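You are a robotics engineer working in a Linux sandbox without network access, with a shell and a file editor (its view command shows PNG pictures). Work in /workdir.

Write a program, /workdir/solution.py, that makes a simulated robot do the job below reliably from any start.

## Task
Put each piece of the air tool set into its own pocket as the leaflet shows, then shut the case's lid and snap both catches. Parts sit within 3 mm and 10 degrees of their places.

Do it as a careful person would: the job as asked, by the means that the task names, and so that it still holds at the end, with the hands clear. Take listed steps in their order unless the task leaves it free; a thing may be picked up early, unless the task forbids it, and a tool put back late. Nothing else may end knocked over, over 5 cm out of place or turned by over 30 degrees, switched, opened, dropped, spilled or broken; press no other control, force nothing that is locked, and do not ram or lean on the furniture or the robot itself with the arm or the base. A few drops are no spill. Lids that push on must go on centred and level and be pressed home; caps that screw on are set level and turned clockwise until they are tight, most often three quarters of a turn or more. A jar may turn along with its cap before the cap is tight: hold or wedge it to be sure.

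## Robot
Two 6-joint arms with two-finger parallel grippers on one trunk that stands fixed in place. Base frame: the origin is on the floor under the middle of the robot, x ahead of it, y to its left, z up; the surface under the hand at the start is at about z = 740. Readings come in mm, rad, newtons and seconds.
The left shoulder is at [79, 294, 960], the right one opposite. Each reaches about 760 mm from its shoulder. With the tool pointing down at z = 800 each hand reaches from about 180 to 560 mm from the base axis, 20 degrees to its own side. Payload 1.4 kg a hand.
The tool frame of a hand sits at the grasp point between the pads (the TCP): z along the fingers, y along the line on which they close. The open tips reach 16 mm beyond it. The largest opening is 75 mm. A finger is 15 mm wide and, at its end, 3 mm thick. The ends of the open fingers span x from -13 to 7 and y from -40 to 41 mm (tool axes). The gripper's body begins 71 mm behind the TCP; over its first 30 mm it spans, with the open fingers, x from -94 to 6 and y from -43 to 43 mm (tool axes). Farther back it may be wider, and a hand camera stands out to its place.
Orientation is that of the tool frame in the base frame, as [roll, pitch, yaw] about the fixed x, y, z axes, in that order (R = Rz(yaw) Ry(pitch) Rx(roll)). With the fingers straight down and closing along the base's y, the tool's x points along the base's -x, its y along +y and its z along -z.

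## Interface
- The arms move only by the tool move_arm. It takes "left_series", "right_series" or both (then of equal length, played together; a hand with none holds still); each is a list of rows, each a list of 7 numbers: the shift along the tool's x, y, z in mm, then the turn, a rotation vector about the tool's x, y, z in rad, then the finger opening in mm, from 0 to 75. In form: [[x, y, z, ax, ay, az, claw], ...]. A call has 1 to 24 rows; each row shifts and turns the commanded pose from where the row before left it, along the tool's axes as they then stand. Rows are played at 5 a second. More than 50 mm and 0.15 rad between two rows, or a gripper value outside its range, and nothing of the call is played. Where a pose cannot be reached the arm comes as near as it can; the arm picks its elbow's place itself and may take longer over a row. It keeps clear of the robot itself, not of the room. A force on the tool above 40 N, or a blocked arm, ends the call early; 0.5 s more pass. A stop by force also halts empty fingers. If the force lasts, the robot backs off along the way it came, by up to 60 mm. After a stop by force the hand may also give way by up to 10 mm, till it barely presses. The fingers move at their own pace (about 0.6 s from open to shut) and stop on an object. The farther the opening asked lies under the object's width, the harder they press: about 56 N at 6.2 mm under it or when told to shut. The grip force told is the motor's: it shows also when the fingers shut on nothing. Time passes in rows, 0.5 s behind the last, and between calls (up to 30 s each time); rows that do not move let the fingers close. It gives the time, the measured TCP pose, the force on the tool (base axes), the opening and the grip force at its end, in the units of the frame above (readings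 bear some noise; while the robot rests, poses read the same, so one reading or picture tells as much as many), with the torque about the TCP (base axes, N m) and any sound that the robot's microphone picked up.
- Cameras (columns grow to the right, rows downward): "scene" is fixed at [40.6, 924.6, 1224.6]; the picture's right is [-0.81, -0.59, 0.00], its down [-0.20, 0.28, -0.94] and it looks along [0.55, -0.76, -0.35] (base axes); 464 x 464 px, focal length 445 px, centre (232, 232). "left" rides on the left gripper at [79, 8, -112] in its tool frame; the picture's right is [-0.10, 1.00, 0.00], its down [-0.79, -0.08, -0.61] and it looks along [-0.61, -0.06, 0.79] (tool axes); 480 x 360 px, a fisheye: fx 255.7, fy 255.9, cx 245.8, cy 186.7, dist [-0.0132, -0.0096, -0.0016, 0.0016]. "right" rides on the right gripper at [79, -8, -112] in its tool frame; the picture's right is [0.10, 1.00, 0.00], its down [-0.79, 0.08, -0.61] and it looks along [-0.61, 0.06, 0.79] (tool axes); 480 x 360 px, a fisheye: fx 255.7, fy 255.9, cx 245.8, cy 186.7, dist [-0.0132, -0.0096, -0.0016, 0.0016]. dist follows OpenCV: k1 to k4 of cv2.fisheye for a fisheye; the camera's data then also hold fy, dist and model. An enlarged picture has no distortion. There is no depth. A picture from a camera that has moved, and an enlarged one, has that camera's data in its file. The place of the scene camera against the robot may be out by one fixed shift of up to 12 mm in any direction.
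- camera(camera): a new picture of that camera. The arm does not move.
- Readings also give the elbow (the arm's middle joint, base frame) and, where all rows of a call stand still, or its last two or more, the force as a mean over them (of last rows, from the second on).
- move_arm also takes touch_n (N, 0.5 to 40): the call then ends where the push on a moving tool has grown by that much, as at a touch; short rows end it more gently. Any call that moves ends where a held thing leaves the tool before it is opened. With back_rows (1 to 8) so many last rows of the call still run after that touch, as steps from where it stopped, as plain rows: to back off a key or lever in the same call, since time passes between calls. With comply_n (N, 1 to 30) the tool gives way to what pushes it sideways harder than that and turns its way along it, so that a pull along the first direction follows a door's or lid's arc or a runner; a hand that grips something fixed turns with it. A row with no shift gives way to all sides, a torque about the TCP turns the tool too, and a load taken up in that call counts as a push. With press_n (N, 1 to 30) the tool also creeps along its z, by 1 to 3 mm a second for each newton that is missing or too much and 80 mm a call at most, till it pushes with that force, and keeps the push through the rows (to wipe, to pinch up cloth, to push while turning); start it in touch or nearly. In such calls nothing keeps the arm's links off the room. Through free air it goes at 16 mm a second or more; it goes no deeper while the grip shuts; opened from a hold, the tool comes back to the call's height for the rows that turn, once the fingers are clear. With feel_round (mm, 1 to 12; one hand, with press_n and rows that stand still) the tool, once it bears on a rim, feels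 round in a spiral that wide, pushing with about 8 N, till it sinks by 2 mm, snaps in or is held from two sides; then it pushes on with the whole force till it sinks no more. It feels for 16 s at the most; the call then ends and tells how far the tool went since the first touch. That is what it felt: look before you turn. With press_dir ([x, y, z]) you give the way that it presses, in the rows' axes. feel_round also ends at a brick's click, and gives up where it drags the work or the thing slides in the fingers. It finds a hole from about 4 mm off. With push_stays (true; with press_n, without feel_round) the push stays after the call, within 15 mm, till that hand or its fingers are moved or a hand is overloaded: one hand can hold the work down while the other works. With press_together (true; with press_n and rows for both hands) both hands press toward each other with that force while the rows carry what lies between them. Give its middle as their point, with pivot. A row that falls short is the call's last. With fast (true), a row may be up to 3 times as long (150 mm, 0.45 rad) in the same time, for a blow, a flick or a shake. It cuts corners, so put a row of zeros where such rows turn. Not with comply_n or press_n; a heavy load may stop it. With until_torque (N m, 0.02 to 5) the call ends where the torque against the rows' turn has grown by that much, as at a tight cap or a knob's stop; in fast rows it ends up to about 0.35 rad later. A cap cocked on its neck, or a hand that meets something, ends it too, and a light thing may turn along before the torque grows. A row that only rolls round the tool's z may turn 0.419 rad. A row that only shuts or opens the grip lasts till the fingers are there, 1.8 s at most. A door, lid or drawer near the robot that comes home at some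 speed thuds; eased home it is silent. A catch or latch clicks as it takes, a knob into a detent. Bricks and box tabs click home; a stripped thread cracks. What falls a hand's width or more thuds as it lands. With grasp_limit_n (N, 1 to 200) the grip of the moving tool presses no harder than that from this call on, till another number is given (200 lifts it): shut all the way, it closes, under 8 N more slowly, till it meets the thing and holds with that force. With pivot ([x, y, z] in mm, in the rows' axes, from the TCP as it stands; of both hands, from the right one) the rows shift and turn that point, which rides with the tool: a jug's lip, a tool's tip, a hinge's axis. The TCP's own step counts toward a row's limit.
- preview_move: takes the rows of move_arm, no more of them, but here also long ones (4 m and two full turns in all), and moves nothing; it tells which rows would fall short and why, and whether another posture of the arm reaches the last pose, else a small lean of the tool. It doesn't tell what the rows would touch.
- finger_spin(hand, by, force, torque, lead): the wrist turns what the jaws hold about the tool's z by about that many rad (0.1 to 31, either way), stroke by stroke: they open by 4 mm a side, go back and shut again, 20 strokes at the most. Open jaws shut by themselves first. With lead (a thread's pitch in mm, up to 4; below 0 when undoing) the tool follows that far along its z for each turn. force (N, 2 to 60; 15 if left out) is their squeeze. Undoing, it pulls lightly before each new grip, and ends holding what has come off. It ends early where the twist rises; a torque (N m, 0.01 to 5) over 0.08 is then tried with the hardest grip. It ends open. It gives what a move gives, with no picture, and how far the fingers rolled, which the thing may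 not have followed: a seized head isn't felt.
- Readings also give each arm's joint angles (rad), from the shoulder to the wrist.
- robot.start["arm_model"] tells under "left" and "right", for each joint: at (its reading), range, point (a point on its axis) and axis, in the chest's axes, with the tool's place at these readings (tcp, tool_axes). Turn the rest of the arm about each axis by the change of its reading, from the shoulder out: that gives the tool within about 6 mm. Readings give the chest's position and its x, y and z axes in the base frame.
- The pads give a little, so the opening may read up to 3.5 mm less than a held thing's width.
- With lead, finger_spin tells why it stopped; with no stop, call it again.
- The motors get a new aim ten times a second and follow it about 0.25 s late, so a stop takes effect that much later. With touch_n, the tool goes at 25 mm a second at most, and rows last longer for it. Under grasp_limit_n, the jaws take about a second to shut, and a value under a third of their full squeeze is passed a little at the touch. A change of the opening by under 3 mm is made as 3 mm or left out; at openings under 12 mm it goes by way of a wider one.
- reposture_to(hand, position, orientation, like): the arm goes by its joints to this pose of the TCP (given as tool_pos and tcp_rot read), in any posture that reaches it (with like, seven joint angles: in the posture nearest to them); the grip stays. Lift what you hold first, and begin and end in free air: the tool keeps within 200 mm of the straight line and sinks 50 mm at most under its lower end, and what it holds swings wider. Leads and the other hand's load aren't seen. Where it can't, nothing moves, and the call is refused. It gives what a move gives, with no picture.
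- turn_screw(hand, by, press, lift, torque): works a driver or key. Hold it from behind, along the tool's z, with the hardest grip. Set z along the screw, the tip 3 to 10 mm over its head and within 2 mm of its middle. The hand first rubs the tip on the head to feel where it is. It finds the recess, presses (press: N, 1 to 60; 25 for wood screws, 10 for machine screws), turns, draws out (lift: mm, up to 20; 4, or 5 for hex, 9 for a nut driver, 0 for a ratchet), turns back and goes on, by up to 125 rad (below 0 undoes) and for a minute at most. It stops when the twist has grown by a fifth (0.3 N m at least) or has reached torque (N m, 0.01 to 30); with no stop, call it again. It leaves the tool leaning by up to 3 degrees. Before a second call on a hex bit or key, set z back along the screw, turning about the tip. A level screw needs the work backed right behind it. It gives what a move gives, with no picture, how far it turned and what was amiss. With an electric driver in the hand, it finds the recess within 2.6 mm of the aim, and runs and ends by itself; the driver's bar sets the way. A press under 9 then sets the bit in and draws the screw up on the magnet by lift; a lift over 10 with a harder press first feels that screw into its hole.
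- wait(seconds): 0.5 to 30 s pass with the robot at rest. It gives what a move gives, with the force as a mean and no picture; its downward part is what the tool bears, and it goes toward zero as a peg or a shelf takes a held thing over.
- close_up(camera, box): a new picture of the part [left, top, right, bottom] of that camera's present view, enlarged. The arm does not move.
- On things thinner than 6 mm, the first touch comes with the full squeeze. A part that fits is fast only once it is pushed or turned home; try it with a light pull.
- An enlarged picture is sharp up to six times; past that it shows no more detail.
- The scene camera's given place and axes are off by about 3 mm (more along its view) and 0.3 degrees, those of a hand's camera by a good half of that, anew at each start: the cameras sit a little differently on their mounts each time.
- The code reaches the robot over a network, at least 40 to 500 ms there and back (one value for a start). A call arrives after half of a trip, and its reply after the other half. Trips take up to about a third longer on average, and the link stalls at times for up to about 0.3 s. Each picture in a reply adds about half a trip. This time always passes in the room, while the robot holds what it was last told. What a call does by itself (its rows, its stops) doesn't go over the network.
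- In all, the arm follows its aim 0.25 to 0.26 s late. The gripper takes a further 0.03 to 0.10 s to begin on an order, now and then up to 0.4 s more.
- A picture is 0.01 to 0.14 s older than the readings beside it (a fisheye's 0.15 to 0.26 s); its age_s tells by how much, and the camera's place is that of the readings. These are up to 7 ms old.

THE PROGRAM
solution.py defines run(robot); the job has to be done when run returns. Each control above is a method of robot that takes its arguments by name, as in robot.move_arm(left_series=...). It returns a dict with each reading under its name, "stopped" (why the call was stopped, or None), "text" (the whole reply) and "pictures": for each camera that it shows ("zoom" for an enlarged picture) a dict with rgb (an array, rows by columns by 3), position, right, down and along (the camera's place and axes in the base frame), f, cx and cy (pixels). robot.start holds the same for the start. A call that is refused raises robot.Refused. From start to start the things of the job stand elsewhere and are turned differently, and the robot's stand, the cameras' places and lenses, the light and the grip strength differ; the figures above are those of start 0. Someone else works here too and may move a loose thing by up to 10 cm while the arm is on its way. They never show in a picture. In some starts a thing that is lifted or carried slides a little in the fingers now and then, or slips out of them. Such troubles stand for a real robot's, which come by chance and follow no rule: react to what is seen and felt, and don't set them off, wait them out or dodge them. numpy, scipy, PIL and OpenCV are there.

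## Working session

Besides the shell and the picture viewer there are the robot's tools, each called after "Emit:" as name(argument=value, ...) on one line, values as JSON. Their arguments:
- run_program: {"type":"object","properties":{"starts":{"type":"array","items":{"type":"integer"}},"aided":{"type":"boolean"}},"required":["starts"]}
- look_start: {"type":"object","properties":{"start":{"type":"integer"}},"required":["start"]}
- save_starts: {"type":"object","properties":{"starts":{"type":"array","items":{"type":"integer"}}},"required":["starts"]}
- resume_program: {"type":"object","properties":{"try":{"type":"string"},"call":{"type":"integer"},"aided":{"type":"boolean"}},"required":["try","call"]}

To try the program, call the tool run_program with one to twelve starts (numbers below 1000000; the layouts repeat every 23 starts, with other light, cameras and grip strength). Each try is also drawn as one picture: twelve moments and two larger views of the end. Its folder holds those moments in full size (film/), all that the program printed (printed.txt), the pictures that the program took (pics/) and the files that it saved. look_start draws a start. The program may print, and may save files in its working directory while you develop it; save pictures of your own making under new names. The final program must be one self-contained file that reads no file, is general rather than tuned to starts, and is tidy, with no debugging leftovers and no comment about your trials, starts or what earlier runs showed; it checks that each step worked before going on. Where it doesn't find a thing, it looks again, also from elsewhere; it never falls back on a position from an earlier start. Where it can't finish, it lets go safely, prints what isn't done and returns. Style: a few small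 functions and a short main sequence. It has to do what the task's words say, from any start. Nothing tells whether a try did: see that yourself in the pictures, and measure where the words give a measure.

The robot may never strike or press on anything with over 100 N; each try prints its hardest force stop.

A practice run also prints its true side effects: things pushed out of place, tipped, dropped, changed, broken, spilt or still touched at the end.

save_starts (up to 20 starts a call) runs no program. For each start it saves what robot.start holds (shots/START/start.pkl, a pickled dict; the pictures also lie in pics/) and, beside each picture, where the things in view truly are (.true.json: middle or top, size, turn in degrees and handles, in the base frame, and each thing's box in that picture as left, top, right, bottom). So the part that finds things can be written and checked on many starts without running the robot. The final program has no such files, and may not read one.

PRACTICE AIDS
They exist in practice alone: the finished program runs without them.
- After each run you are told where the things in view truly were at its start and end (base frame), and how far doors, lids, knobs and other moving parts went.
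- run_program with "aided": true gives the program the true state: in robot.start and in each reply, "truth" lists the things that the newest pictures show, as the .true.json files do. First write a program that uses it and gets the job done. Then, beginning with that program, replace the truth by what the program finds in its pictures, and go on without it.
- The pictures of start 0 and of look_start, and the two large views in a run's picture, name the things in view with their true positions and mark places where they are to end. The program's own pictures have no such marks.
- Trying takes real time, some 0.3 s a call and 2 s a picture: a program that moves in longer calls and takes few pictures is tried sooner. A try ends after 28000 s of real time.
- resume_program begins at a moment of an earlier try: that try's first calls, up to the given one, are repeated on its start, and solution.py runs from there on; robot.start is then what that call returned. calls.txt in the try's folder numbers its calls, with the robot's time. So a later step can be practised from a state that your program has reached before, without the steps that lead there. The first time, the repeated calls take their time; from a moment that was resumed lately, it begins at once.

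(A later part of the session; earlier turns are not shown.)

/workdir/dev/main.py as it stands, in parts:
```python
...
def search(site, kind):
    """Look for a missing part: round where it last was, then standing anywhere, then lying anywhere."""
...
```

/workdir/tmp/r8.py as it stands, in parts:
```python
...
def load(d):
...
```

View /workdir/runs/070_start1029/film.png

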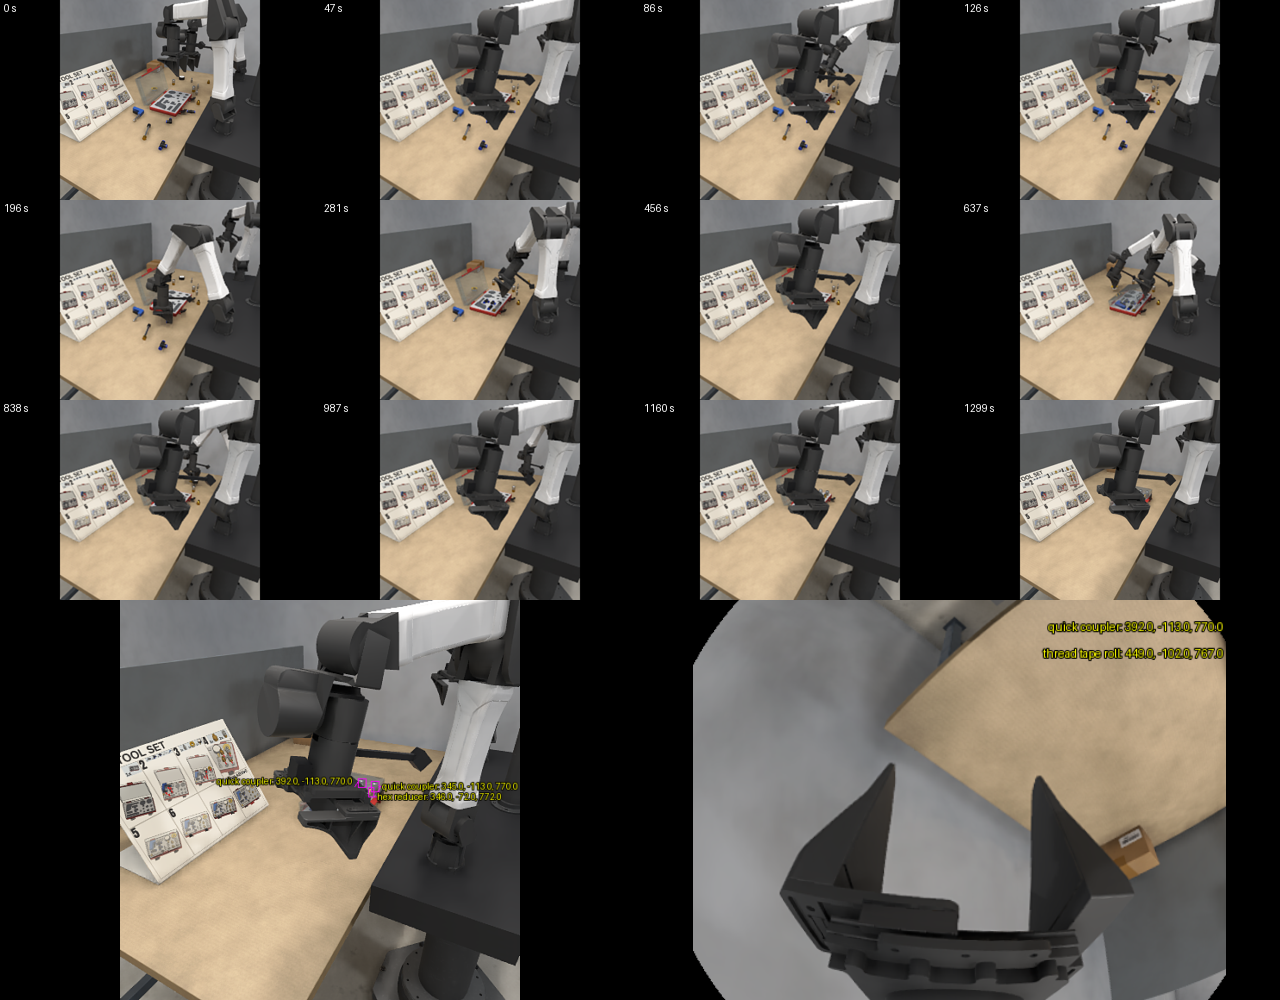

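Emit:
run_program(starts=[1036,1037,1038,1039,1040,1041,1042,1043,1044,1045,1046])

```text
start 1036: the program ran to its end; ended at 1226 s after 547 calls; force stops 0; side effects: none; picture: runs/071_start1036/film.png
truly, at the start (base frame, mm): blow gun middle [652.0, 335.0, 751.0], turned 128.0 degrees; dial gauge middle [663.0, -10.0, 752.0], turned -78.0 degrees; thread tape roll middle [521.0, -217.0, 749.0], turned -163.0 degrees; tire chuck middle [369.0, 268.0, 749.0], turned -107.0 degrees; quick coupler middle [625.0, -122.0, 762.0], turned 101.0 degrees; hex reducer middle [561.0, -404.0, 755.0], turned -12.0 degrees; quick coupler middle [622.0, -395.0, 762.0], turned -26.0 degrees; hex reducer middle [346.0, -238.0, 755.0], turned 37.0 degrees; steel nipple middle [605.0, -195.0, 760.0], turned -5.0 degrees; steel nipple middle [354.0, 47.0, 760.0], turned 75.0 degrees; steel nipple middle [373.0, -100.0, 760.0], turned -105.0 degrees; tee connector middle [652.0, 494.0, 748.0], turned -143.0 degrees; elbow connector middle [446.0, 402.0, 748.0], turned -1.0 degrees; straight connector middle [492.0, 334.0, 748.0], turned -88.0 degrees; left case catch middle [396.0, 135.0, 757.0], turned to 60.0 degrees (shut 0.0, open 60.0); air tool case middle [502.0, 50.0, 752.0], turned -90.0 degrees
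truly, at the end (base frame, mm): blow gun middle [533.0, 118.0, 766.0], turned -89.0 degrees; dial gauge middle [540.0, 16.0, 766.0], turned -90.0 degrees; thread tape roll middle [552.0, -46.0, 767.0], turned -140.0 degrees; tire chuck middle [441.0, 127.0, 768.0], turned -89.0 degrees; quick coupler middle [494.0, -58.0, 770.0], turned 63.0 degrees; hex reducer middle [494.0, -18.0, 772.0], turned 91.0 degrees; quick coupler middle [447.0, -59.0, 770.0], turned 17.0 degrees; hex reducer middle [447.0, -19.0, 772.0], turned 91.0 degrees; steel nipple middle [460.0, 52.0, 774.0], turned 30.0 degrees; steel nipple middle [480.0, 21.0, 774.0], turned 31.0 degrees; steel nipple middle [442.0, 20.0, 774.0], turned -89.0 degrees; tee connector middle [522.0, 96.0, 767.0], turned -89.0 degrees; elbow connector middle [478.0, 91.0, 767.0], turned -89.0 degrees; straight connector middle [473.0, 152.0, 768.0], turned -89.0 degrees
truly, parts that move: left case catch turns from 0 (shut) to 60 (open) degrees: 60 at the start, 0.1 to 60 on the way, 0.1 at the end; right case catch turns from 0 (shut) to 60 (open) degrees: 60 at the start, -0 to 60 on the way, -0 at the end; clear case lid turns from 0 (shut) to 108 (open) degrees: 108 at the start, -0 to 108 on the way, -0 at the end
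The case is packed, shut and snapped.

start 1037: the program ran to its end; ended at 5302 s after 1790 calls; force stops 0; side effects: none; picture: runs/071_start1037/film.png
truly, at the start (base frame, mm): blow gun middle [603.0, 462.0, 751.0], turned 141.0 degrees; dial gauge middle [568.0, -377.0, 752.0], turned 159.0 degrees; thread tape roll middle [324.0, -355.0, 749.0], turned -89.0 degrees; tire chuck middle [466.0, 396.0, 749.0], turned -103.0 degrees; quick coupler middle [380.0, -245.0, 762.0], turned 111.0 degrees; hex reducer middle [485.0, -181.0, 755.0], turned 173.0 degrees; quick coupler middle [299.0, -193.0, 762.0], turned 98.0 degrees; hex reducer middle [633.0, -204.0, 755.0], turned 2.0 degrees; steel nipple middle [711.0, 31.0, 760.0], turned 146.0 degrees; steel nipple middle [394.0, -154.0, 760.0], turned -4.0 degrees; steel nipple middle [327.0, -139.0, 760.0], turned 19.0 degrees; tee connector middle [297.0, 154.0, 748.0], turned -61.0 degrees; elbow connector middle [485.0, 242.0, 748.0], turned 23.0 degrees; straight connector middle [374.0, 312.0, 748.0], turned -39.0 degrees; left case catch middle [346.0, 135.0, 757.0], turned to 60.0 degrees (shut 0.0, open 60.0); air tool case middle [452.0, 50.0, 752.0], turned -90.0 degrees
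truly, at the end (base frame, mm): blow gun middle [484.0, 113.0, 766.0], turned -90.0 degrees; dial gauge middle [490.0, 11.0, 766.0], turned -91.0 degrees; thread tape roll middle [501.0, -52.0, 767.0], turned -69.0 degrees; tire chuck middle [393.0, 121.0, 768.0], turned -90.0 degrees; quick coupler middle [443.0, -62.0, 770.0], turned 132.0 degrees; hex reducer middle [444.0, -23.0, 772.0], turned -150.0 degrees; quick coupler middle [75.0, -204.0, 58.0], turned -142.0 degrees; hex reducer middle [397.0, -23.0, 772.0], turned 29.0 degrees; steel nipple middle [411.0, 48.0, 774.0], turned 30.0 degrees; steel nipple middle [430.0, 16.0, 774.0], turned 31.0 degrees; steel nipple middle [392.0, 16.0, 774.0], turned 31.0 degrees; tee connector middle [475.0, 90.0, 767.0], turned -90.0 degrees; elbow connector middle [429.0, 86.0, 767.0], turned -91.0 degrees; straight connector middle [423.0, 147.0, 768.0], turned -90.0 degrees
truly, parts that move: left case catch turns from 0 (shut) to 60 (open) degrees: 60 at the start, 60 to 60 on the way, 60 at the end; right case catch turns from 0 (shut) to 60 (open) degrees: 60 at the start, 60 to 60 on the way, 60 at the end; clear case lid turns from 0 (shut) to 108 (open) degrees: 108 at the start, 14.2 to 108 on the way, 108 at the end
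Setback: the quick coupler slipped out of the jaws.
Setback: the quick coupler was not found.
Setback: the quick coupler was not found.
Setback: the quick coupler was not found.
Setback: the quick coupler was not found.
Setback: the quick coupler was not found.
Setback: the quick coupler was not found.
Not done: pack the quick coupler, check the pockets, shut the lid, snap the left catch, snap the right catch

start 1038: the program ran to its end; ended at 1305 s after 524 calls; force stops 0; side effects: none; picture: runs/071_start1038/film.png
truly, at the start (base frame, mm): blow gun middle [587.0, 433.0, 751.0], turned 73.0 degrees; dial gauge middle [533.0, -502.0, 752.0], turned 69.0 degrees; thread tape roll middle [599.0, -269.0, 749.0], turned -98.0 degrees; tire chuck middle [404.0, 255.0, 749.0], turned -105.0 degrees; quick coupler middle [561.0, -339.0, 762.0], turned 75.0 degrees; hex reducer middle [295.0, -235.0, 755.0], turned 32.0 degrees; quick coupler middle [598.0, -196.0, 762.0], turned -28.0 degrees; hex reducer middle [515.0, -302.0, 755.0], turned 20.0 degrees; steel nipple middle [614.0, -83.0, 760.0], turned 102.0 degrees; steel nipple middle [307.0, -481.0, 760.0], turned -85.0 degrees; steel nipple middle [433.0, -281.0, 760.0], turned -90.0 degrees; tee connector middle [464.0, 368.0, 748.0], turned -61.0 degrees; elbow connector middle [343.0, 274.0, 748.0], turned -101.0 degrees; straight connector middle [314.0, 140.0, 748.0], turned -168.0 degrees; left case catch middle [346.0, 85.0, 757.0], turned to 60.0 degrees (shut 0.0, open 60.0); air tool case middle [452.0, 0.0, 752.0], turned -90.0 degrees
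truly, at the end (base frame, mm): blow gun middle [483.0, 64.0, 766.0], turned -90.0 degrees; dial gauge middle [488.0, -38.0, 766.0], turned -89.0 degrees; thread tape roll middle [499.0, -102.0, 767.0], turned -100.0 degrees; tire chuck middle [393.0, 72.0, 768.0], turned -90.0 degrees; quick coupler middle [393.0, -112.0, 770.0], turned 95.0 degrees; hex reducer middle [395.0, -71.0, 772.0], turned 30.0 degrees; quick coupler middle [440.0, -112.0, 770.0], turned -69.0 degrees; hex reducer middle [441.0, -72.0, 772.0], turned 90.0 degrees; steel nipple middle [411.0, -2.0, 774.0], turned 90.0 degrees; steel nipple middle [390.0, -33.0, 774.0], turned -30.0 degrees; steel nipple middle [428.0, -32.0, 774.0], turned -26.0 degrees; tee connector middle [473.0, 42.0, 767.0], turned -90.0 degrees; elbow connector middle [428.0, 36.0, 767.0], turned -90.0 degrees; straight connector middle [425.0, 98.0, 768.0], turned 90.0 degrees
truly, parts that move: left case catch turns from 0 (shut) to 60 (open) degrees: 60 at the start, 0.1 to 60 on the way, 0.1 at the end; right case catch turns from 0 (shut) to 60 (open) degrees: 60 at the start, 0.1 to 60 on the way, 0.1 at the end; clear case lid turns from 0 (shut) to 108 (open) degrees: 108 at the start, -0 to 108 on the way, -0 at the end
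The case is packed, shut and snapped.

start 1039: the program ran to its end; ended at 945 s after 465 calls; force stops 0; side effects: none; picture: runs/071_start1039/film.png
truly, at the start (base frame, mm): blow gun middle [560.0, 228.0, 751.0], turned 49.0 degrees; dial gauge middle [601.0, -367.0, 752.0], turned 155.0 degrees; thread tape roll middle [470.0, -383.0, 749.0], turned 88.0 degrees; tire chuck middle [456.0, 168.0, 749.0], turned -94.0 degrees; quick coupler middle [482.0, -496.0, 762.0], turned 143.0 degrees; hex reducer middle [535.0, -239.0, 755.0], turned -163.0 degrees; quick coupler middle [509.0, -326.0, 762.0], turned 123.0 degrees; hex reducer middle [431.0, -521.0, 755.0], turned 118.0 degrees; steel nipple middle [767.0, -345.0, 760.0], turned 16.0 degrees; steel nipple middle [337.0, -252.0, 760.0], turned -84.0 degrees; steel nipple middle [663.0, -253.0, 760.0], turned 88.0 degrees; tee connector middle [352.0, 88.0, 748.0], turned -48.0 degrees; elbow connector middle [481.0, 391.0, 748.0], turned -119.0 degrees; straight connector middle [369.0, 204.0, 748.0], turned -79.0 degrees; left case catch middle [396.0, 35.0, 757.0], turned to 60.0 degrees (shut 0.0, open 60.0); air tool case middle [501.0, -50.0, 752.0], turned -90.0 degrees
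truly, at the end (base frame, mm): blow gun middle [534.0, 14.0, 766.0], turned -90.0 degrees; dial gauge middle [540.0, -88.0, 766.0], turned -91.0 degrees; thread tape roll middle [550.0, -151.0, 767.0], turned 109.0 degrees; tire chuck middle [444.0, 23.0, 768.0], turned -90.0 degrees; quick coupler middle [445.0, -162.0, 770.0], turned 164.0 degrees; hex reducer middle [492.0, -122.0, 772.0], turned -151.0 degrees; quick coupler middle [492.0, -162.0, 770.0], turned 123.0 degrees; hex reducer middle [446.0, -123.0, 772.0], turned 149.0 degrees; steel nipple middle [460.0, -52.0, 774.0], turned 30.0 degrees; steel nipple middle [479.0, -83.0, 774.0], turned -89.0 degrees; steel nipple middle [442.0, -84.0, 774.0], turned 92.0 degrees; tee connector middle [524.0, -9.0, 767.0], turned -90.0 degrees; elbow connector middle [479.0, -14.0, 767.0], turned -90.0 degrees; straight connector middle [476.0, 48.0, 768.0], turned -90.0 degrees
truly, parts that move: left case catch turns from 0 (shut) to 60 (open) degrees: 60 at the start, -0 to 60 on the way, -0 at the end; right case catch turns from 0 (shut) to 60 (open) degrees: 60 at the start, -0 to 60 on the way, -0 at the end; clear case lid turns from 0 (shut) to 108 (open) degrees: 108 at the start, -0 to 108 on the way, -0 at the end
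The case is packed, shut and snapped.

start 1040: the program ran to its end; ended at 1059 s after 495 calls; force stops 0; side effects: none; picture: runs/071_start1040/film.png
truly, at the start (base frame, mm): blow gun middle [647.0, 233.0, 751.0], turned 99.0 degrees; dial gauge middle [627.0, -111.0, 752.0], turned -26.0 degrees; thread tape roll middle [410.0, -495.0, 749.0], turned 144.0 degrees; tire chuck middle [499.0, 287.0, 749.0], turned -119.0 degrees; quick coupler middle [602.0, -297.0, 762.0], turned -11.0 degrees; hex reducer middle [356.0, -283.0, 755.0], turned 112.0 degrees; quick coupler middle [367.0, -187.0, 762.0], turned 10.0 degrees; hex reducer middle [319.0, -231.0, 755.0], turned 144.0 degrees; steel nipple middle [461.0, -334.0, 760.0], turned 72.0 degrees; steel nipple middle [490.0, -192.0, 760.0], turned 116.0 degrees; steel nipple middle [438.0, -378.0, 760.0], turned 150.0 degrees; tee connector middle [412.0, 381.0, 748.0], turned -97.0 degrees; elbow connector middle [406.0, 306.0, 748.0], turned 134.0 degrees; straight connector middle [361.0, 374.0, 748.0], turned 82.0 degrees; left case catch middle [346.0, 85.0, 757.0], turned to 60.0 degrees (shut 0.0, open 60.0); air tool case middle [452.0, 0.0, 752.0], turned -90.0 degrees
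truly, at the end (base frame, mm): blow gun middle [484.0, 65.0, 766.0], turned -90.0 degrees; dial gauge middle [492.0, -38.0, 766.0], turned -90.0 degrees; thread tape roll middle [501.0, -101.0, 767.0], turned 164.0 degrees; tire chuck middle [393.0, 73.0, 768.0], turned -90.0 degrees; quick coupler middle [395.0, -113.0, 770.0], turned 9.0 degrees; hex reducer middle [442.0, -72.0, 772.0], turned 30.0 degrees; quick coupler middle [443.0, -112.0, 770.0], turned -10.0 degrees; hex reducer middle [396.0, -72.0, 772.0], turned 150.0 degrees; steel nipple middle [392.0, -34.0, 774.0], turned 150.0 degrees; steel nipple middle [430.0, -33.0, 774.0], turned 150.0 degrees; steel nipple middle [410.0, -2.0, 774.0], turned -150.0 degrees; tee connector middle [474.0, 40.0, 767.0], turned -89.0 degrees; elbow connector middle [429.0, 37.0, 767.0], turned -91.0 degrees; straight connector middle [425.0, 98.0, 768.0], turned 90.0 degrees
truly, parts that move: left case catch turns from 0 (shut) to 60 (open) degrees: 60 at the start, 0.1 to 60 on the way, 0.1 at the end; right case catch turns from 0 (shut) to 60 (open) degrees: 60 at the start, -0 to 60 on the way, -0 at the end; clear case lid turns from 0 (shut) to 108 (open) degrees: 108 at the start, -0 to 108 on the way, -0 at the end
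The case is packed, shut and snapped.

start 1041: the program ran to its end; ended at 1065 s after 471 calls; force stops 0; side effects: none; picture: runs/071_start1041/film.png
truly, at the start (base frame, mm): blow gun middle [536.0, 332.0, 751.0], turned -91.0 degrees; dial gauge middle [515.0, -217.0, 752.0], turned 17.0 degrees; thread tape roll middle [312.0, -278.0, 749.0], turned 111.0 degrees; tire chuck middle [305.0, 332.0, 749.0], turned -122.0 degrees; quick coupler middle [393.0, -267.0, 762.0], turned -136.0 degrees; hex reducer middle [612.0, -108.0, 755.0], turned -156.0 degrees; quick coupler middle [513.0, -296.0, 762.0], turned -78.0 degrees; hex reducer middle [574.0, -395.0, 755.0], turned -133.0 degrees; steel nipple middle [247.0, 104.0, 760.0], turned -113.0 degrees; steel nipple middle [451.0, -215.0, 760.0], turned 69.0 degrees; steel nipple middle [515.0, -120.0, 760.0], turned -40.0 degrees; tee connector middle [462.0, 446.0, 748.0], turned -54.0 degrees; elbow connector middle [490.0, 530.0, 748.0], turned -7.0 degrees; straight connector middle [433.0, 304.0, 748.0], turned 123.0 degrees; left case catch middle [296.0, 135.0, 757.0], turned to 60.0 degrees (shut 0.0, open 60.0); air tool case middle [402.0, 50.0, 752.0], turned -90.0 degrees
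truly, at the end (base frame, mm): blow gun middle [434.0, 113.0, 766.0], turned -90.0 degrees; dial gauge middle [439.0, 12.0, 766.0], turned -89.0 degrees; thread tape roll middle [450.0, -52.0, 767.0], turned -128.0 degrees; tire chuck middle [343.0, 123.0, 768.0], turned -90.0 degrees; quick coupler middle [393.0, -63.0, 770.0], turned -76.0 degrees; hex reducer middle [345.0, -23.0, 772.0], turned -150.0 degrees; quick coupler middle [345.0, -63.0, 770.0], turned -38.0 degrees; hex reducer middle [393.0, -23.0, 772.0], turned -90.0 degrees; steel nipple middle [380.0, 17.0, 774.0], turned -153.0 degrees; steel nipple middle [343.0, 17.0, 774.0], turned 30.0 degrees; steel nipple middle [362.0, 48.0, 774.0], turned -31.0 degrees; tee connector middle [423.0, 92.0, 767.0], turned -89.0 degrees; elbow connector middle [378.0, 86.0, 767.0], turned -90.0 degrees; straight connector middle [374.0, 148.0, 768.0], turned 90.0 degrees
truly, parts that move: left case catch turns from 0 (shut) to 60 (open) degrees: 60 at the start, -0 to 60 on the way, -0 at the end; right case catch turns from 0 (shut) to 60 (open) degrees: 60 at the start, -0 to 60 on the way, -0 at the end; clear case lid turns from 0 (shut) to 108 (open) degrees: 108 at the start, -0 to 108 on the way, -0 at the end
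The case is packed, shut and snapped.

start 1042: the program ran to its end; ended at 969 s after 452 calls; force stops 0; side effects: none; picture: runs/071_start1042/film.png
truly, at the start (base frame, mm): blow gun middle [596.0, 259.0, 751.0], turned -42.0 degrees; dial gauge middle [557.0, -164.0, 752.0], turned 158.0 degrees; thread tape roll middle [492.0, -371.0, 749.0], turned -64.0 degrees; tire chuck middle [308.0, 339.0, 749.0], turned -135.0 degrees; quick coupler middle [353.0, -208.0, 762.0], turned 158.0 degrees; hex reducer middle [360.0, -255.0, 755.0], turned -130.0 degrees; quick coupler middle [275.0, -323.0, 762.0], turned -131.0 degrees; hex reducer middle [247.0, -77.0, 755.0], turned 150.0 degrees; steel nipple middle [457.0, -152.0, 760.0], turned -91.0 degrees; steel nipple middle [263.0, 51.0, 760.0], turned 21.0 degrees; steel nipple middle [414.0, -355.0, 760.0], turned -145.0 degrees; tee connector middle [467.0, 344.0, 748.0], turned 5.0 degrees; elbow connector middle [397.0, 231.0, 748.0], turned 105.0 degrees; straight connector middle [270.0, 466.0, 748.0], turned 91.0 degrees; left case catch middle [296.0, 135.0, 757.0], turned to 60.0 degrees (shut 0.0, open 60.0); air tool case middle [402.0, 50.0, 752.0], turned -90.0 degrees
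truly, at the end (base frame, mm): blow gun middle [434.0, 113.0, 766.0], turned -90.0 degrees; dial gauge middle [440.0, 12.0, 766.0], turned -89.0 degrees; thread tape roll middle [450.0, -53.0, 767.0], turned -65.0 degrees; tire chuck middle [342.0, 122.0, 768.0], turned -90.0 degrees; quick coupler middle [345.0, -62.0, 770.0], turned -163.0 degrees; hex reducer middle [393.0, -23.0, 772.0], turned -90.0 degrees; quick coupler middle [392.0, -63.0, 770.0], turned -51.0 degrees; hex reducer middle [346.0, -22.0, 772.0], turned 90.0 degrees; steel nipple middle [380.0, 16.0, 774.0], turned -30.0 degrees; steel nipple middle [361.0, 47.0, 774.0], turned -30.0 degrees; steel nipple middle [343.0, 16.0, 774.0], turned -90.0 degrees; tee connector middle [422.0, 91.0, 767.0], turned -90.0 degrees; elbow connector middle [379.0, 87.0, 767.0], turned -90.0 degrees; straight connector middle [375.0, 148.0, 768.0], turned 91.0 degrees
truly, parts that move: left case catch turns from 0 (shut) to 60 (open) degrees: 60 at the start, 0.1 to 60 on the way, 0.1 at the end; right case catch turns from 0 (shut) to 60 (open) degrees: 60 at the start, -0 to 60 on the way, -0 at the end; clear case lid turns from 0 (shut) to 108 (open) degrees: 108 at the start, -0 to 108 on the way, -0 at the end
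The case is packed, shut and snapped.

start 1043: the program ran to its end; ended at 1197 s after 551 calls; force stops 0; side effects: none; picture: runs/071_start1043/film.png
truly, at the start (base frame, mm): blow gun middle [553.0, 285.0, 751.0], turned -152.0 degrees; dial gauge middle [602.0, -365.0, 752.0], turned 98.0 degrees; thread tape roll middle [408.0, -191.0, 749.0], turned -119.0 degrees; tire chuck middle [417.0, 337.0, 749.0], turned -137.0 degrees; quick coupler middle [320.0, -94.0, 762.0], turned 155.0 degrees; hex reducer middle [294.0, 104.0, 755.0], turned -74.0 degrees; quick coupler middle [379.0, -305.0, 762.0], turned 131.0 degrees; hex reducer middle [324.0, -266.0, 755.0], turned 36.0 degrees; steel nipple middle [677.0, -172.0, 760.0], turned 29.0 degrees; steel nipple middle [309.0, -378.0, 760.0], turned -53.0 degrees; steel nipple middle [525.0, -333.0, 760.0], turned 92.0 degrees; tee connector middle [415.0, 540.0, 748.0], turned 18.0 degrees; elbow connector middle [322.0, 234.0, 748.0], turned 53.0 degrees; straight connector middle [334.0, 446.0, 748.0], turned 26.0 degrees; left case catch middle [346.0, 135.0, 757.0], turned to 60.0 degrees (shut 0.0, open 60.0); air tool case middle [452.0, 50.0, 752.0], turned -90.0 degrees
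truly, at the end (base frame, mm): blow gun middle [483.0, 114.0, 766.0], turned -90.0 degrees; dial gauge middle [488.0, 11.0, 766.0], turned -92.0 degrees; thread tape roll middle [499.0, -51.0, 767.0], turned -139.0 degrees; tire chuck middle [391.0, 124.0, 768.0], turned -91.0 degrees; quick coupler middle [440.0, -61.0, 770.0], turned 155.0 degrees; hex reducer middle [394.0, -20.0, 772.0], turned -30.0 degrees; quick coupler middle [394.0, -61.0, 770.0], turned 131.0 degrees; hex reducer middle [440.0, -22.0, 772.0], turned 89.0 degrees; steel nipple middle [390.0, 19.0, 774.0], turned 91.0 degrees; steel nipple middle [409.0, 49.0, 774.0], turned 30.0 degrees; steel nipple middle [427.0, 17.0, 774.0], turned 150.0 degrees; tee connector middle [472.0, 92.0, 767.0], turned -91.0 degrees; elbow connector middle [428.0, 87.0, 767.0], turned -91.0 degrees; straight connector middle [424.0, 149.0, 768.0], turned -90.0 degrees
truly, parts that move: left case catch turns from 0 (shut) to 60 (open) degrees: 60 at the start, -0 to 60 on the way, -0 at the end; right case catch turns from 0 (shut) to 60 (open) degrees: 60 at the start, -0 to 60 on the way, -0 at the end; clear case lid turns from 0 (shut) to 108 (open) degrees: 108 at the start, -0 to 108 on the way, -0 at the end
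The case is packed, shut and snapped.

start 1044: the program ran to its end; ended at 1126 s after 522 calls; force stops 0; side effects: none; picture: runs/071_start1044/film.png
truly, at the start (base frame, mm): blow gun middle [590.0, 301.0, 751.0], turned 148.0 degrees; dial gauge middle [710.0, -276.0, 752.0], turned -50.0 degrees; thread tape roll middle [546.0, -421.0, 749.0], turned 157.0 degrees; tire chuck middle [484.0, 282.0, 749.0], turned -83.0 degrees; quick coupler middle [466.0, -351.0, 762.0], turned -56.0 degrees; hex reducer middle [574.0, -505.0, 755.0], turned -134.0 degrees; quick coupler middle [451.0, -440.0, 762.0], turned -116.0 degrees; hex reducer middle [732.0, -97.0, 755.0], turned 15.0 degrees; steel nipple middle [363.0, -273.0, 760.0], turned -122.0 degrees; steel nipple middle [486.0, -227.0, 760.0], turned -73.0 degrees; steel nipple middle [414.0, -228.0, 760.0], turned -90.0 degrees; tee connector middle [417.0, 210.0, 748.0], turned 82.0 degrees; elbow connector middle [405.0, 404.0, 748.0], turned -158.0 degrees; straight connector middle [361.0, 100.0, 748.0], turned 122.0 degrees; left case catch middle [396.0, 85.0, 757.0], turned to 60.0 degrees (shut 0.0, open 60.0); right case catch middle [396.0, -85.0, 757.0], turned to 60.0 degrees (shut 0.0, open 60.0)
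truly, at the end (base frame, mm): blow gun middle [533.0, 63.0, 766.0], turned -90.0 degrees; dial gauge middle [540.0, -39.0, 766.0], turned -89.0 degrees; thread tape roll middle [549.0, -101.0, 767.0], turned 177.0 degrees; tire chuck middle [441.0, 74.0, 768.0], turned -90.0 degrees; quick coupler middle [491.0, -112.0, 770.0], turned -16.0 degrees; hex reducer middle [491.0, -72.0, 772.0], turned -90.0 degrees; quick coupler middle [446.0, -112.0, 770.0], turned -97.0 degrees; hex reducer middle [444.0, -72.0, 772.0], turned 30.0 degrees; steel nipple middle [479.0, -32.0, 774.0], turned 150.0 degrees; steel nipple middle [441.0, -32.0, 774.0], turned -90.0 degrees; steel nipple middle [459.0, -2.0, 774.0], turned -30.0 degrees; tee connector middle [522.0, 42.0, 767.0], turned -90.0 degrees; elbow connector middle [478.0, 36.0, 767.0], turned -85.0 degrees; straight connector middle [473.0, 99.0, 768.0], turned 90.0 degrees
truly, parts that move: left case catch turns from 0 (shut) to 60 (open) degrees: 60 at the start, -0 to 60 on the way, -0 at the end; right case catch turns from 0 (shut) to 60 (open) degrees: 60 at the start, -0 to 60 on the way, -0 at the end; clear case lid turns from 0 (shut) to 108 (open) degrees: 108 at the start, -0 to 108 on the way, -0 at the end
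The case is packed, shut and snapped.

start 1045: the program ran to its end; ended at 1060 s after 496 calls; force stops 0; side effects: none; picture: runs/071_start1045/film.png
truly, at the start (base frame, mm): blow gun middle [638.0, 146.0, 751.0], turned 136.0 degrees; dial gauge middle [387.0, -420.0, 752.0], turned 45.0 degrees; thread tape roll middle [347.0, -320.0, 749.0], turned -121.0 degrees; tire chuck middle [365.0, 178.0, 749.0], turned -103.0 degrees; quick coupler middle [520.0, -273.0, 762.0], turned -38.0 degrees; hex reducer middle [706.0, -418.0, 755.0], turned -157.0 degrees; quick coupler middle [306.0, -413.0, 762.0], turned 49.0 degrees; hex reducer middle [569.0, -308.0, 755.0], turned 40.0 degrees; steel nipple middle [531.0, -545.0, 760.0], turned -160.0 degrees; steel nipple middle [288.0, 20.0, 760.0], turned -165.0 degrees; steel nipple middle [528.0, -385.0, 760.0], turned -33.0 degrees; tee connector middle [355.0, 308.0, 748.0], turned -14.0 degrees; elbow connector middle [403.0, 445.0, 748.0], turned -150.0 degrees; straight connector middle [524.0, 256.0, 748.0], turned 29.0 degrees; left case catch middle [346.0, 35.0, 757.0], turned to 60.0 degrees (shut 0.0, open 60.0); air tool case middle [451.0, -50.0, 752.0], turned -90.0 degrees
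truly, at the end (base frame, mm): blow gun middle [485.0, 14.0, 766.0], turned -89.0 degrees; dial gauge middle [490.0, -88.0, 766.0], turned -90.0 degrees; thread tape roll middle [502.0, -151.0, 767.0], turned -20.0 degrees; tire chuck middle [391.0, 23.0, 768.0], turned -90.0 degrees; quick coupler middle [395.0, -163.0, 770.0], turned -17.0 degrees; hex reducer middle [444.0, -123.0, 772.0], turned -150.0 degrees; quick coupler middle [442.0, -163.0, 770.0], turned 89.0 degrees; hex reducer middle [395.0, -122.0, 772.0], turned 30.0 degrees; steel nipple middle [410.0, -52.0, 774.0], turned -90.0 degrees; steel nipple middle [391.0, -84.0, 774.0], turned -150.0 degrees; steel nipple middle [429.0, -83.0, 774.0], turned 30.0 degrees; tee connector middle [473.0, -9.0, 767.0], turned -90.0 degrees; elbow connector middle [430.0, -13.0, 767.0], turned -90.0 degrees; straight connector middle [425.0, 48.0, 768.0], turned -90.0 degrees
truly, parts that move: left case catch turns from 0 (shut) to 60 (open) degrees: 60 at the start, 0.1 to 60 on the way, 0.1 at the end; right case catch turns from 0 (shut) to 60 (open) degrees: 60 at the start, -0 to 60 on the way, -0 at the end; clear case lid turns from 0 (shut) to 108 (open) degrees: 108 at the start, -0 to 108 on the way, -0 at the end
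Setback: the straight connector slipped out of the jaws.
Setback: the dial gauge slipped out of the jaws.
The case is packed, shut and snapped.

start 1046: the program ran to its end; ended at 1279 s after 584 calls; force stops 0; side effects: none; picture: runs/071_start1046/film.png
truly, at the start (base frame, mm): blow gun middle [520.0, 327.0, 751.0], turned 168.0 degrees; dial gauge middle [377.0, -158.0, 752.0], turned 82.0 degrees; thread tape roll middle [632.0, 29.0, 749.0], turned -125.0 degrees; tire chuck middle [348.0, 350.0, 749.0], turned -64.0 degrees; quick coupler middle [315.0, -336.0, 762.0], turned 145.0 degrees; hex reducer middle [688.0, -173.0, 755.0], turned -167.0 degrees; quick coupler middle [296.0, -40.0, 762.0], turned -141.0 degrees; hex reducer middle [599.0, -143.0, 755.0], turned 75.0 degrees; steel nipple middle [508.0, -276.0, 760.0], turned -36.0 degrees; steel nipple middle [400.0, -102.0, 760.0], turned -83.0 degrees; steel nipple middle [301.0, 4.0, 760.0], turned -86.0 degrees; tee connector middle [578.0, 561.0, 748.0], turned 114.0 degrees; elbow connector middle [296.0, 170.0, 748.0], turned 25.0 degrees; straight connector middle [501.0, 489.0, 748.0], turned 93.0 degrees; left case catch middle [346.0, 185.0, 757.0], turned to 60.0 degrees (shut 0.0, open 60.0); air tool case middle [452.0, 100.0, 752.0], turned -90.0 degrees
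truly, at the end (base frame, mm): blow gun middle [482.0, 163.0, 766.0], turned -91.0 degrees; dial gauge middle [486.0, 62.0, 766.0], turned -93.0 degrees; thread tape roll middle [497.0, -4.0, 767.0], turned -147.0 degrees; tire chuck middle [390.0, 175.0, 768.0], turned -91.0 degrees; quick coupler middle [438.0, -12.0, 770.0], turned -176.0 degrees; hex reducer middle [392.0, 29.0, 772.0], turned -91.0 degrees; quick coupler middle [392.0, -12.0, 770.0], turned -123.0 degrees; hex reducer middle [439.0, 28.0, 772.0], turned 89.0 degrees; steel nipple middle [389.0, 67.0, 774.0], turned 30.0 degrees; steel nipple middle [426.0, 67.0, 774.0], turned -30.0 degrees; steel nipple middle [408.0, 99.0, 774.0], turned -150.0 degrees; tee connector middle [471.0, 141.0, 767.0], turned -91.0 degrees; elbow connector middle [429.0, 138.0, 767.0], turned -91.0 degrees; straight connector middle [423.0, 198.0, 768.0], turned 90.0 degrees; left case catch middle [358.0, 187.0, 764.0], turned to 0.0 degrees (shut 0.0, open 60.0)
truly, parts that move: left case catch turns from 0 (shut) to 60 (open) degrees: 60 at the start, -0 to 60 on the way, 0 at the end; right case catch turns from 0 (shut) to 60 (open) degrees: 60 at the start, 0.1 to 60 on the way, 0.1 at the end; clear case lid turns from 0 (shut) to 108 (open) degrees: 108 at the start, -0 to 108 on the way, -0 at the end
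The case is packed, shut and snapped.
```

```bash
cd /workdir && cmp solution.py tmp/final_070.py && echo same && wc -l solution.py && python3 -m py_compile solution.py && echo compiled; ls; ls runs | tail -30; ls runs/071_start1037 | head; grep -n "open(\|pickle\|np.load\|imwrite\|truth\|\.save(" solution.py | head
```

```text
same
2200 solution.py
compiled
__pycache__
build.py
dev
n
notes.txt
pics
py
runs
shots
solution.py
src
start0
tmp
067_start118
067_start121
067_start123
067_start128
067_start134
068_start131
069_start116
070_start1024
070_start1025
070_start1026
070_start1027
070_start1028
070_start1029
070_start1030
070_start1031
070_start1032
070_start1033
070_start1034
070_start1035
071_start1036
071_start1037
071_start1038
071_start1039
071_start1040
071_start1041
071_start1042
071_start1043
071_start1044
071_start1045
071_start1046
calls.txt
film
film.png
pics
printed.txt
solution.py
```

```bash
cd /workdir && cat runs/071_start1037/printed.txt | head -80; echo ...; cat dev/measure.py | head -80
```

```text
Setback: the quick coupler slipped out of the jaws.
Setback: the quick coupler was not found.
Setback: the quick coupler was not found.
Setback: the quick coupler was not found.
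Setback: the quick coupler was not found.
Setback: the quick coupler was not found.
Setback: the quick coupler was not found.
Not done: pack the quick coupler, check the pockets, shut the lid, snap the left catch, snap the right catch
...
"""Rigid fit of the printed end positions to the seats: how far each part lies from its place."""
import re, sys, numpy as np
sys.path.insert(0, '/workdir/dev')
import main as M
K = {k.name: k for k in M.KINDS}
for line in open(sys.argv[1]):
    start, rest = line.split(':', 1)
    rows = [(n.strip().replace('thread ', ''), np.array([float(a), float(b), float(c)]), float(t)) for n, a, b, c, t in
            re.findall(r'([a-z ]+) middle \[([-\d.]+), ([-\d.]+), ([-\d.]+)\], turned ([-\d.]+)', rest)]
    mid = {n: [M.apply(s, k.shape.middle) for s in k.seats] for n, k in K.items()}
    off = np.mean([p for _, p, _ in rows], 0) - np.mean([m for v in mid.values() for m in v], 0)
    P = np.array([p for _, p, _ in rows])
    Q = np.array([min(mid[n], key=lambda m: np.linalg.norm(m + off - p)) for n, p, _ in rows])
    assert len({tuple(q) for q in Q}) == 14
    a, b = Q[:, :2] - Q[:, :2].mean(0), P[:, :2] - P[:, :2].mean(0)
    th = np.arctan2((a[:, 0] * b[:, 1] - a[:, 1] * b[:, 0]).sum(), (a * b).sum())
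    R = np.array([[np.cos(th), -np.sin(th)], [np.sin(th), np.cos(th)]])
    e = np.c_[b - a @ R.T, P[:, 2] - Q[:, 2] - np.median(P[:, 2] - Q[:, 2])]
    d = np.linalg.norm(e, axis=1)
    ang = [0 if not K[n].period else abs((t + 90 - np.degrees(th) + K[n].period / 2) % K[n].period - K[n].period / 2) for n, _, t in rows]
    o = np.argsort(-d)[:2]
    print(start, f'case yaw {np.degrees(th):.1f}', 'worst:', *(f'{rows[i][0]} {d[i]:.1f} {e[i].round(1)}' for i in o), f'max turn {max(ang):.1f}')
```

View /workdir/runs/071_start1037/film.png

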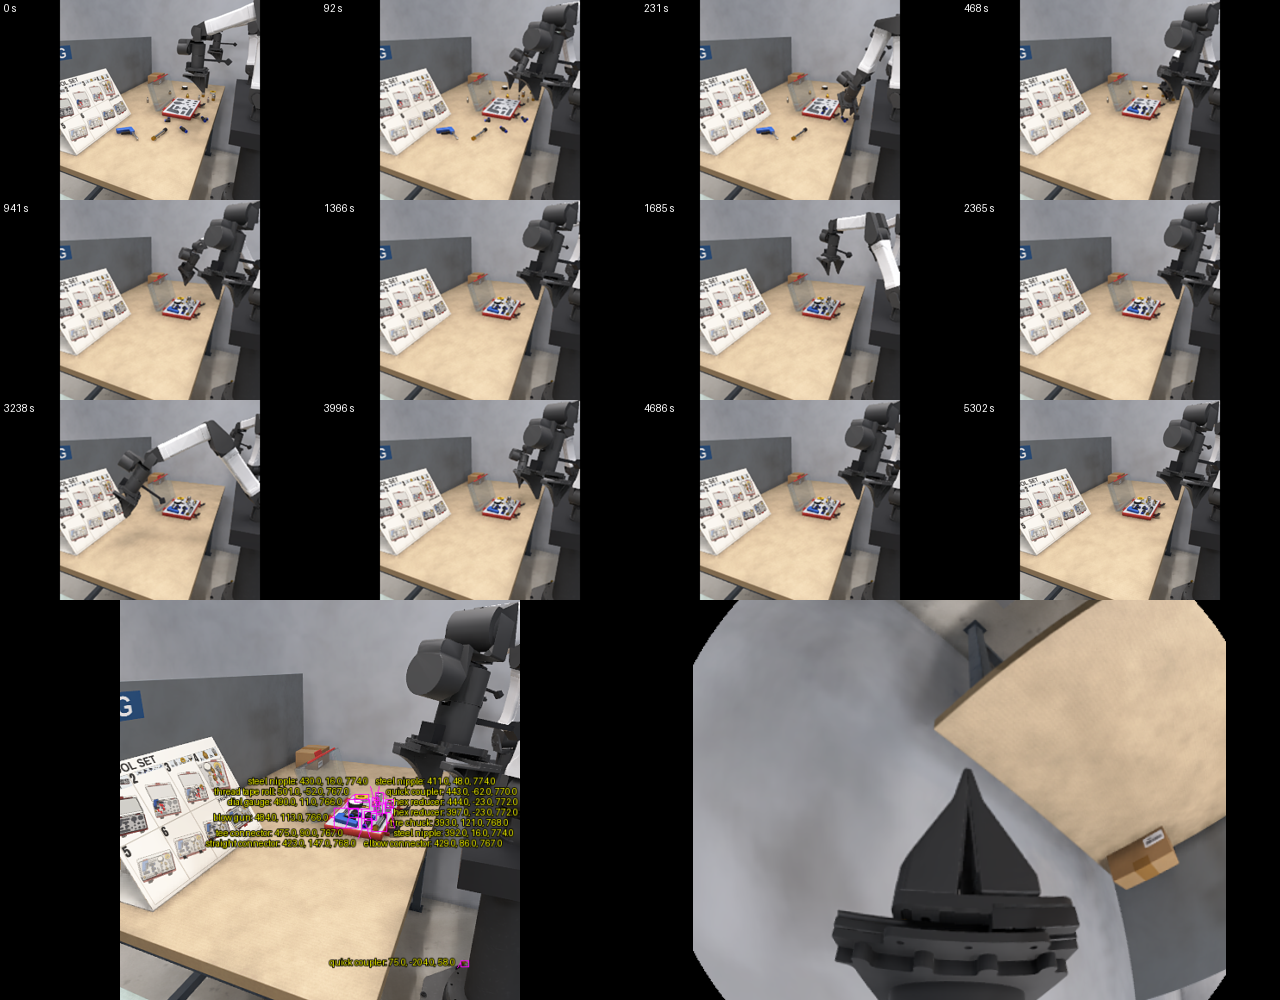

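```bash
cd /workdir && wc -l runs/071_start1037/calls.txt; head -c 1500 runs/071_start1037/calls.txt; echo; grep -n -i "left the\|leaves\|slip\|thud\|stopped" runs/071_start1037/calls.txt | head -20; ls runs/071_start1037/pics | wc -l; ls runs/071_start1037/film; cat notes.txt | head -60
```

```text
1790 runs/071_start1037/calls.txt
1 0.1 s camera
2 3.8 s move_arm
3 6.2 s move_arm
4 6.3 s close_up
5 6.5 s close_up
6 10.4 s move_arm
7 10.5 s close_up
8 13.1 s move_arm
9 13.2 s close_up
10 17.9 s move_arm
11 17.9 s close_up
12 21.6 s move_arm
13 21.7 s close_up
14 26.1 s move_arm
15 26.2 s close_up
16 30.0 s move_arm
17 30.1 s close_up
18 34.5 s move_arm
19 34.6 s close_up
20 38.5 s move_arm
21 38.6 s close_up
22 43.9 s move_arm
23 43.9 s close_up
24 50.1 s move_arm
25 54.8 s move_arm
26 54.8 s close_up
27 55.0 s close_up
28 62.1 s move_arm
29 62.2 s close_up
30 67.6 s move_arm
31 67.7 s close_up
32 72.8 s move_arm
33 72.9 s close_up
34 77.4 s move_arm
35 77.5 s close_up
36 82.6 s move_arm
37 82.7 s close_up
38 87.2 s move_arm
39 87.3 s close_up
40 92.3 s move_arm
41 92.4 s close_up
42 98.6 s move_arm
43 98.7 s close_up
44 103.9 s move_arm
45 104.0 s close_up
46 117.8 s move_arm
47 120.9 s move_arm
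48 121.0 s close_up
49 121.1 s close_up
50 121.3 s close_up
51 123.6 s move_arm
52 123.6 s close_up
53 123.8 s close_up
54 123.9 s close_up
55 126.0 s move_arm
56 126.2 s close_up
57 126.3 s close_up
58 126.5 s close_up
59 130.2 s move_arm
60 133.0 s move_arm
61 133.1 s close_up
62 133.3 s close_up
63 133.6 s close_up
64 135.9 s move_arm
65 135.9 s close_up
66 136.1 s close_up
67 136.2 s close_up
68 138.3 s move_arm
69 138.4 s close_up
70 138.6 s close_up
71 138.7 s close_up
72 162.1 s move_arm
73 166.4 s move_arm
74 166.5 s close_up
75 169.3 s move_arm
76 169.4 s close_up
77 173.1 s move_arm
78 175.1 s move_arm
1660
00_0s.png
01_92s.png
02_231s.png
03_468s.png
04_941s.png
05_1366s.png
06_1685s.png
07_2365s.png
08_3238s.png
09_3996s.png
10_4686s.png
11_5302s.png
[232] >> 781.26 (0, True) pitch -62.00 tip 28.00 axis [-0.1 -0.1 12.3] q2 0.57 belly 7.77 strain 8.25 3.57
[232] >> 784.26 (0, True) pitch -62.00 tip 28.00 axis [-0.1 -0.1 12.3] q2 0.49 belly 7.77 strain 12.46 3.11
[232] >> 787.26 (0, True) pitch -63.40 tip 31.30 axis [ 2.8 -0.1 13.7] q2 0.51 belly 6.98 strain 12.01 3.51
[232] >> 789.26 (0, True) pitch -64.10 tip 31.30 axis [ 2.8 -0.1 13.8] q2 0.50 belly 4.93 strain 14.37 3.29
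[232] >> 791.26 (0, True) pitch -64.80 tip 31.30 axis [ 2.3 -0.1 14.9] q2 0.52 belly 2.90 strain 15.05 3.23
[232] >> 792.26 (0, True) pitch -64.80 tip 31.30 axis [ 2.3 -0.1 14.9] q2 0.50 belly 2.90 strain 16.67 3.01
[232] >> 793.26 (0, True) pitch -65.50 tip 31.30 axis [ 1.8 -0.1 16. ] q2 0.55 belly 0.87 strain 16.07 3.24
[232] >> 794.26 (0, True) pitch -65.50 tip 31.30 axis [ 1.8 -0.1 16. ] q2 0.52 belly 0.87 strain 17.32 2.76
[232] >> 795.26 (0, True) pitch -65.50 tip 31.30 axis [ 1.8 -0.1 16. ] q2 0.49 belly 0.87 strain 19.06 2.98
[232] >> 796.26 (0, True) pitch -65.50 tip 31.30 axis [ 1.8 -0.1 16. ] q2 0.46 belly 0.87 strain 22.76 3.22
[232] >> 797.26 None
[232] >> 798.26 None
[232] >> 799.26 None
```

```bash
cd /workdir && ls runs/071_start1037/pics | head -8; python3 - <<'E'
import json,glob,re
fs=sorted(glob.glob('runs/071_start1037/pics/*.json'), key=lambda f:int(re.search(r'/(\d+)_',f).group(1)))
print(len(fs)); print(json.load(open(fs[5])))
E
awk '$2>400 && $2<720' runs/071_start1037/calls.txt | awk '{printf "%s:%s:%s ", $1,$2,$4}' | fold -w 200; ls src; wc -l src/*
```

```text
000_left.json
000_left.png
000_right.json
000_right.png
000_scene.json
000_scene.png
001_left.json
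001_left.png
830
{'position': [401.2, -235.2, 945.3], 'right': [-0.9867, 0.1611, -0.0207], 'down': [0.0437, 0.3857, 0.9216], 'along': [0.1564, 0.9085, -0.3876], 'f': 514.9, 'cx': 264.6, 'cy': 491.3, 'age_s': 0.208}
180:400.4:move_arm 181:401.9:move_arm 182:404.4:move_arm 183:404.5:close_up 184:407.5:move_arm 185:407.6:close_up 186:410.7:move_arm 187:410.8:close_up 188:419.2:move_arm 189:423.4:move_arm 190:423.5:
close_up 191:425.8:move_arm 192:425.9:close_up 193:431.3:move_arm 194:434.1:move_arm 195:435.7:move_arm 196:437.7:move_arm 197:437.8:close_up 198:441.2:move_arm 199:441.4:close_up 200:445.6:move_arm 2
01:445.7:close_up 202:447.8:move_arm 203:447.9:close_up 204:449.5:move_arm 205:452.3:move_arm 206:453.7:move_arm 207:453.8:close_up 208:458.9:move_arm 209:459.0:close_up 210:462.3:move_arm 211:462.4:c
lose_up 212:467.8:move_arm 213:469.7:move_arm 214:471.7:move_arm 215:471.9:close_up 216:475.5:move_arm 217:475.6:close_up 218:479.2:move_arm 219:479.3:close_up 220:481.3:move_arm 221:481.3:close_up 22
2:482.9:move_arm 223:485.7:move_arm 224:487.3:move_arm 225:487.4:close_up 226:509.9:move_arm 227:510.0:close_up 228:512.8:move_arm 229:512.9:close_up 230:517.1:move_arm 231:517.3:close_up 232:520.8:mo
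ve_arm 233:521.9:move_arm 234:523.1:move_arm 235:526.1:move_arm 236:531.6:move_arm 237:533.6:move_arm 238:538.0:move_arm 239:545.2:move_arm 240:546.6:move_arm 241:546.7:close_up 242:548.9:move_arm 243
:549.0:close_up 244:553.9:move_arm 245:556.7:move_arm 246:559.6:move_arm 247:561.2:move_arm 248:563.3:move_arm 249:563.4:close_up 250:572.9:move_arm 251:573.0:close_up 252:576.2:move_arm 253:577.6:mov
e_arm 254:580.0:move_arm 255:584.3:move_arm 256:589.8:move_arm 257:592.0:move_arm 258:594.3:move_arm 259:596.9:move_arm 260:601.0:move_arm 261:601.1:close_up 262:603.8:move_arm 263:603.8:close_up 264:
610.7:move_arm 265:614.9:move_arm 266:615.0:close_up 267:617.2:move_arm 268:617.3:close_up 269:622.9:move_arm 270:623.7:move_arm 271:625.3:move_arm 272:627.3:move_arm 273:627.4:close_up 274:633.4:move
_arm 275:635.6:move_arm 276:635.7:close_up 277:639.5:move_arm 278:639.6:close_up 279:641.5:move_arm 280:641.6:close_up 281:643.4:move_arm 282:644.5:move_arm 283:645.7:move_arm 284:646.9:move_arm 285:6
48.3:move_arm 286:651.1:move_arm 287:652.7:move_arm 288:652.8:close_up 289:659.8:move_arm 290:661.8:move_arm 291:664.9:move_arm 292:665.0:close_up 293:667.4:move_arm 294:667.5:close_up 295:671.1:move_
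arm 296:672.7:move_arm 297:674.7:move_arm 298:674.8:close_up 299:678.9:move_arm 300:679.0:close_up 301:682.8:move_arm 302:682.9:close_up 303:684.4:move_arm 304:686.6:move_arm 305:688.0:move_arm 306:68
8.2:close_up 307:693.5:move_arm 308:693.6:close_up 309:695.5:move_arm 310:695.6:close_up 311:700.0:move_arm 312:702.1:move_arm 313:703.9:move_arm 314:704.0:close_up 315:709.2:move_arm 316:709.3:close_
up 317:713.0:move_arm 318:713.1:close_up 319:715.2:move_arm 320:715.3:close_up 321:719.5:move_arm 322:719.6:close_up a_base.py
b_models.py
c_vision.py
d_arm.py
e_plan.py
f_find.py
g_grasp.py
h_handle.py
i_lid.py
j_main.py
    89 src/a_base.py
   279 src/b_models.py
   408 src/c_vision.py
   229 src/d_arm.py
   334 src/e_plan.py
   191 src/f_find.py
   147 src/g_grasp.py
   159 src/h_handle.py
   153 src/i_lid.py
   211 src/j_main.py
  2200 total
```

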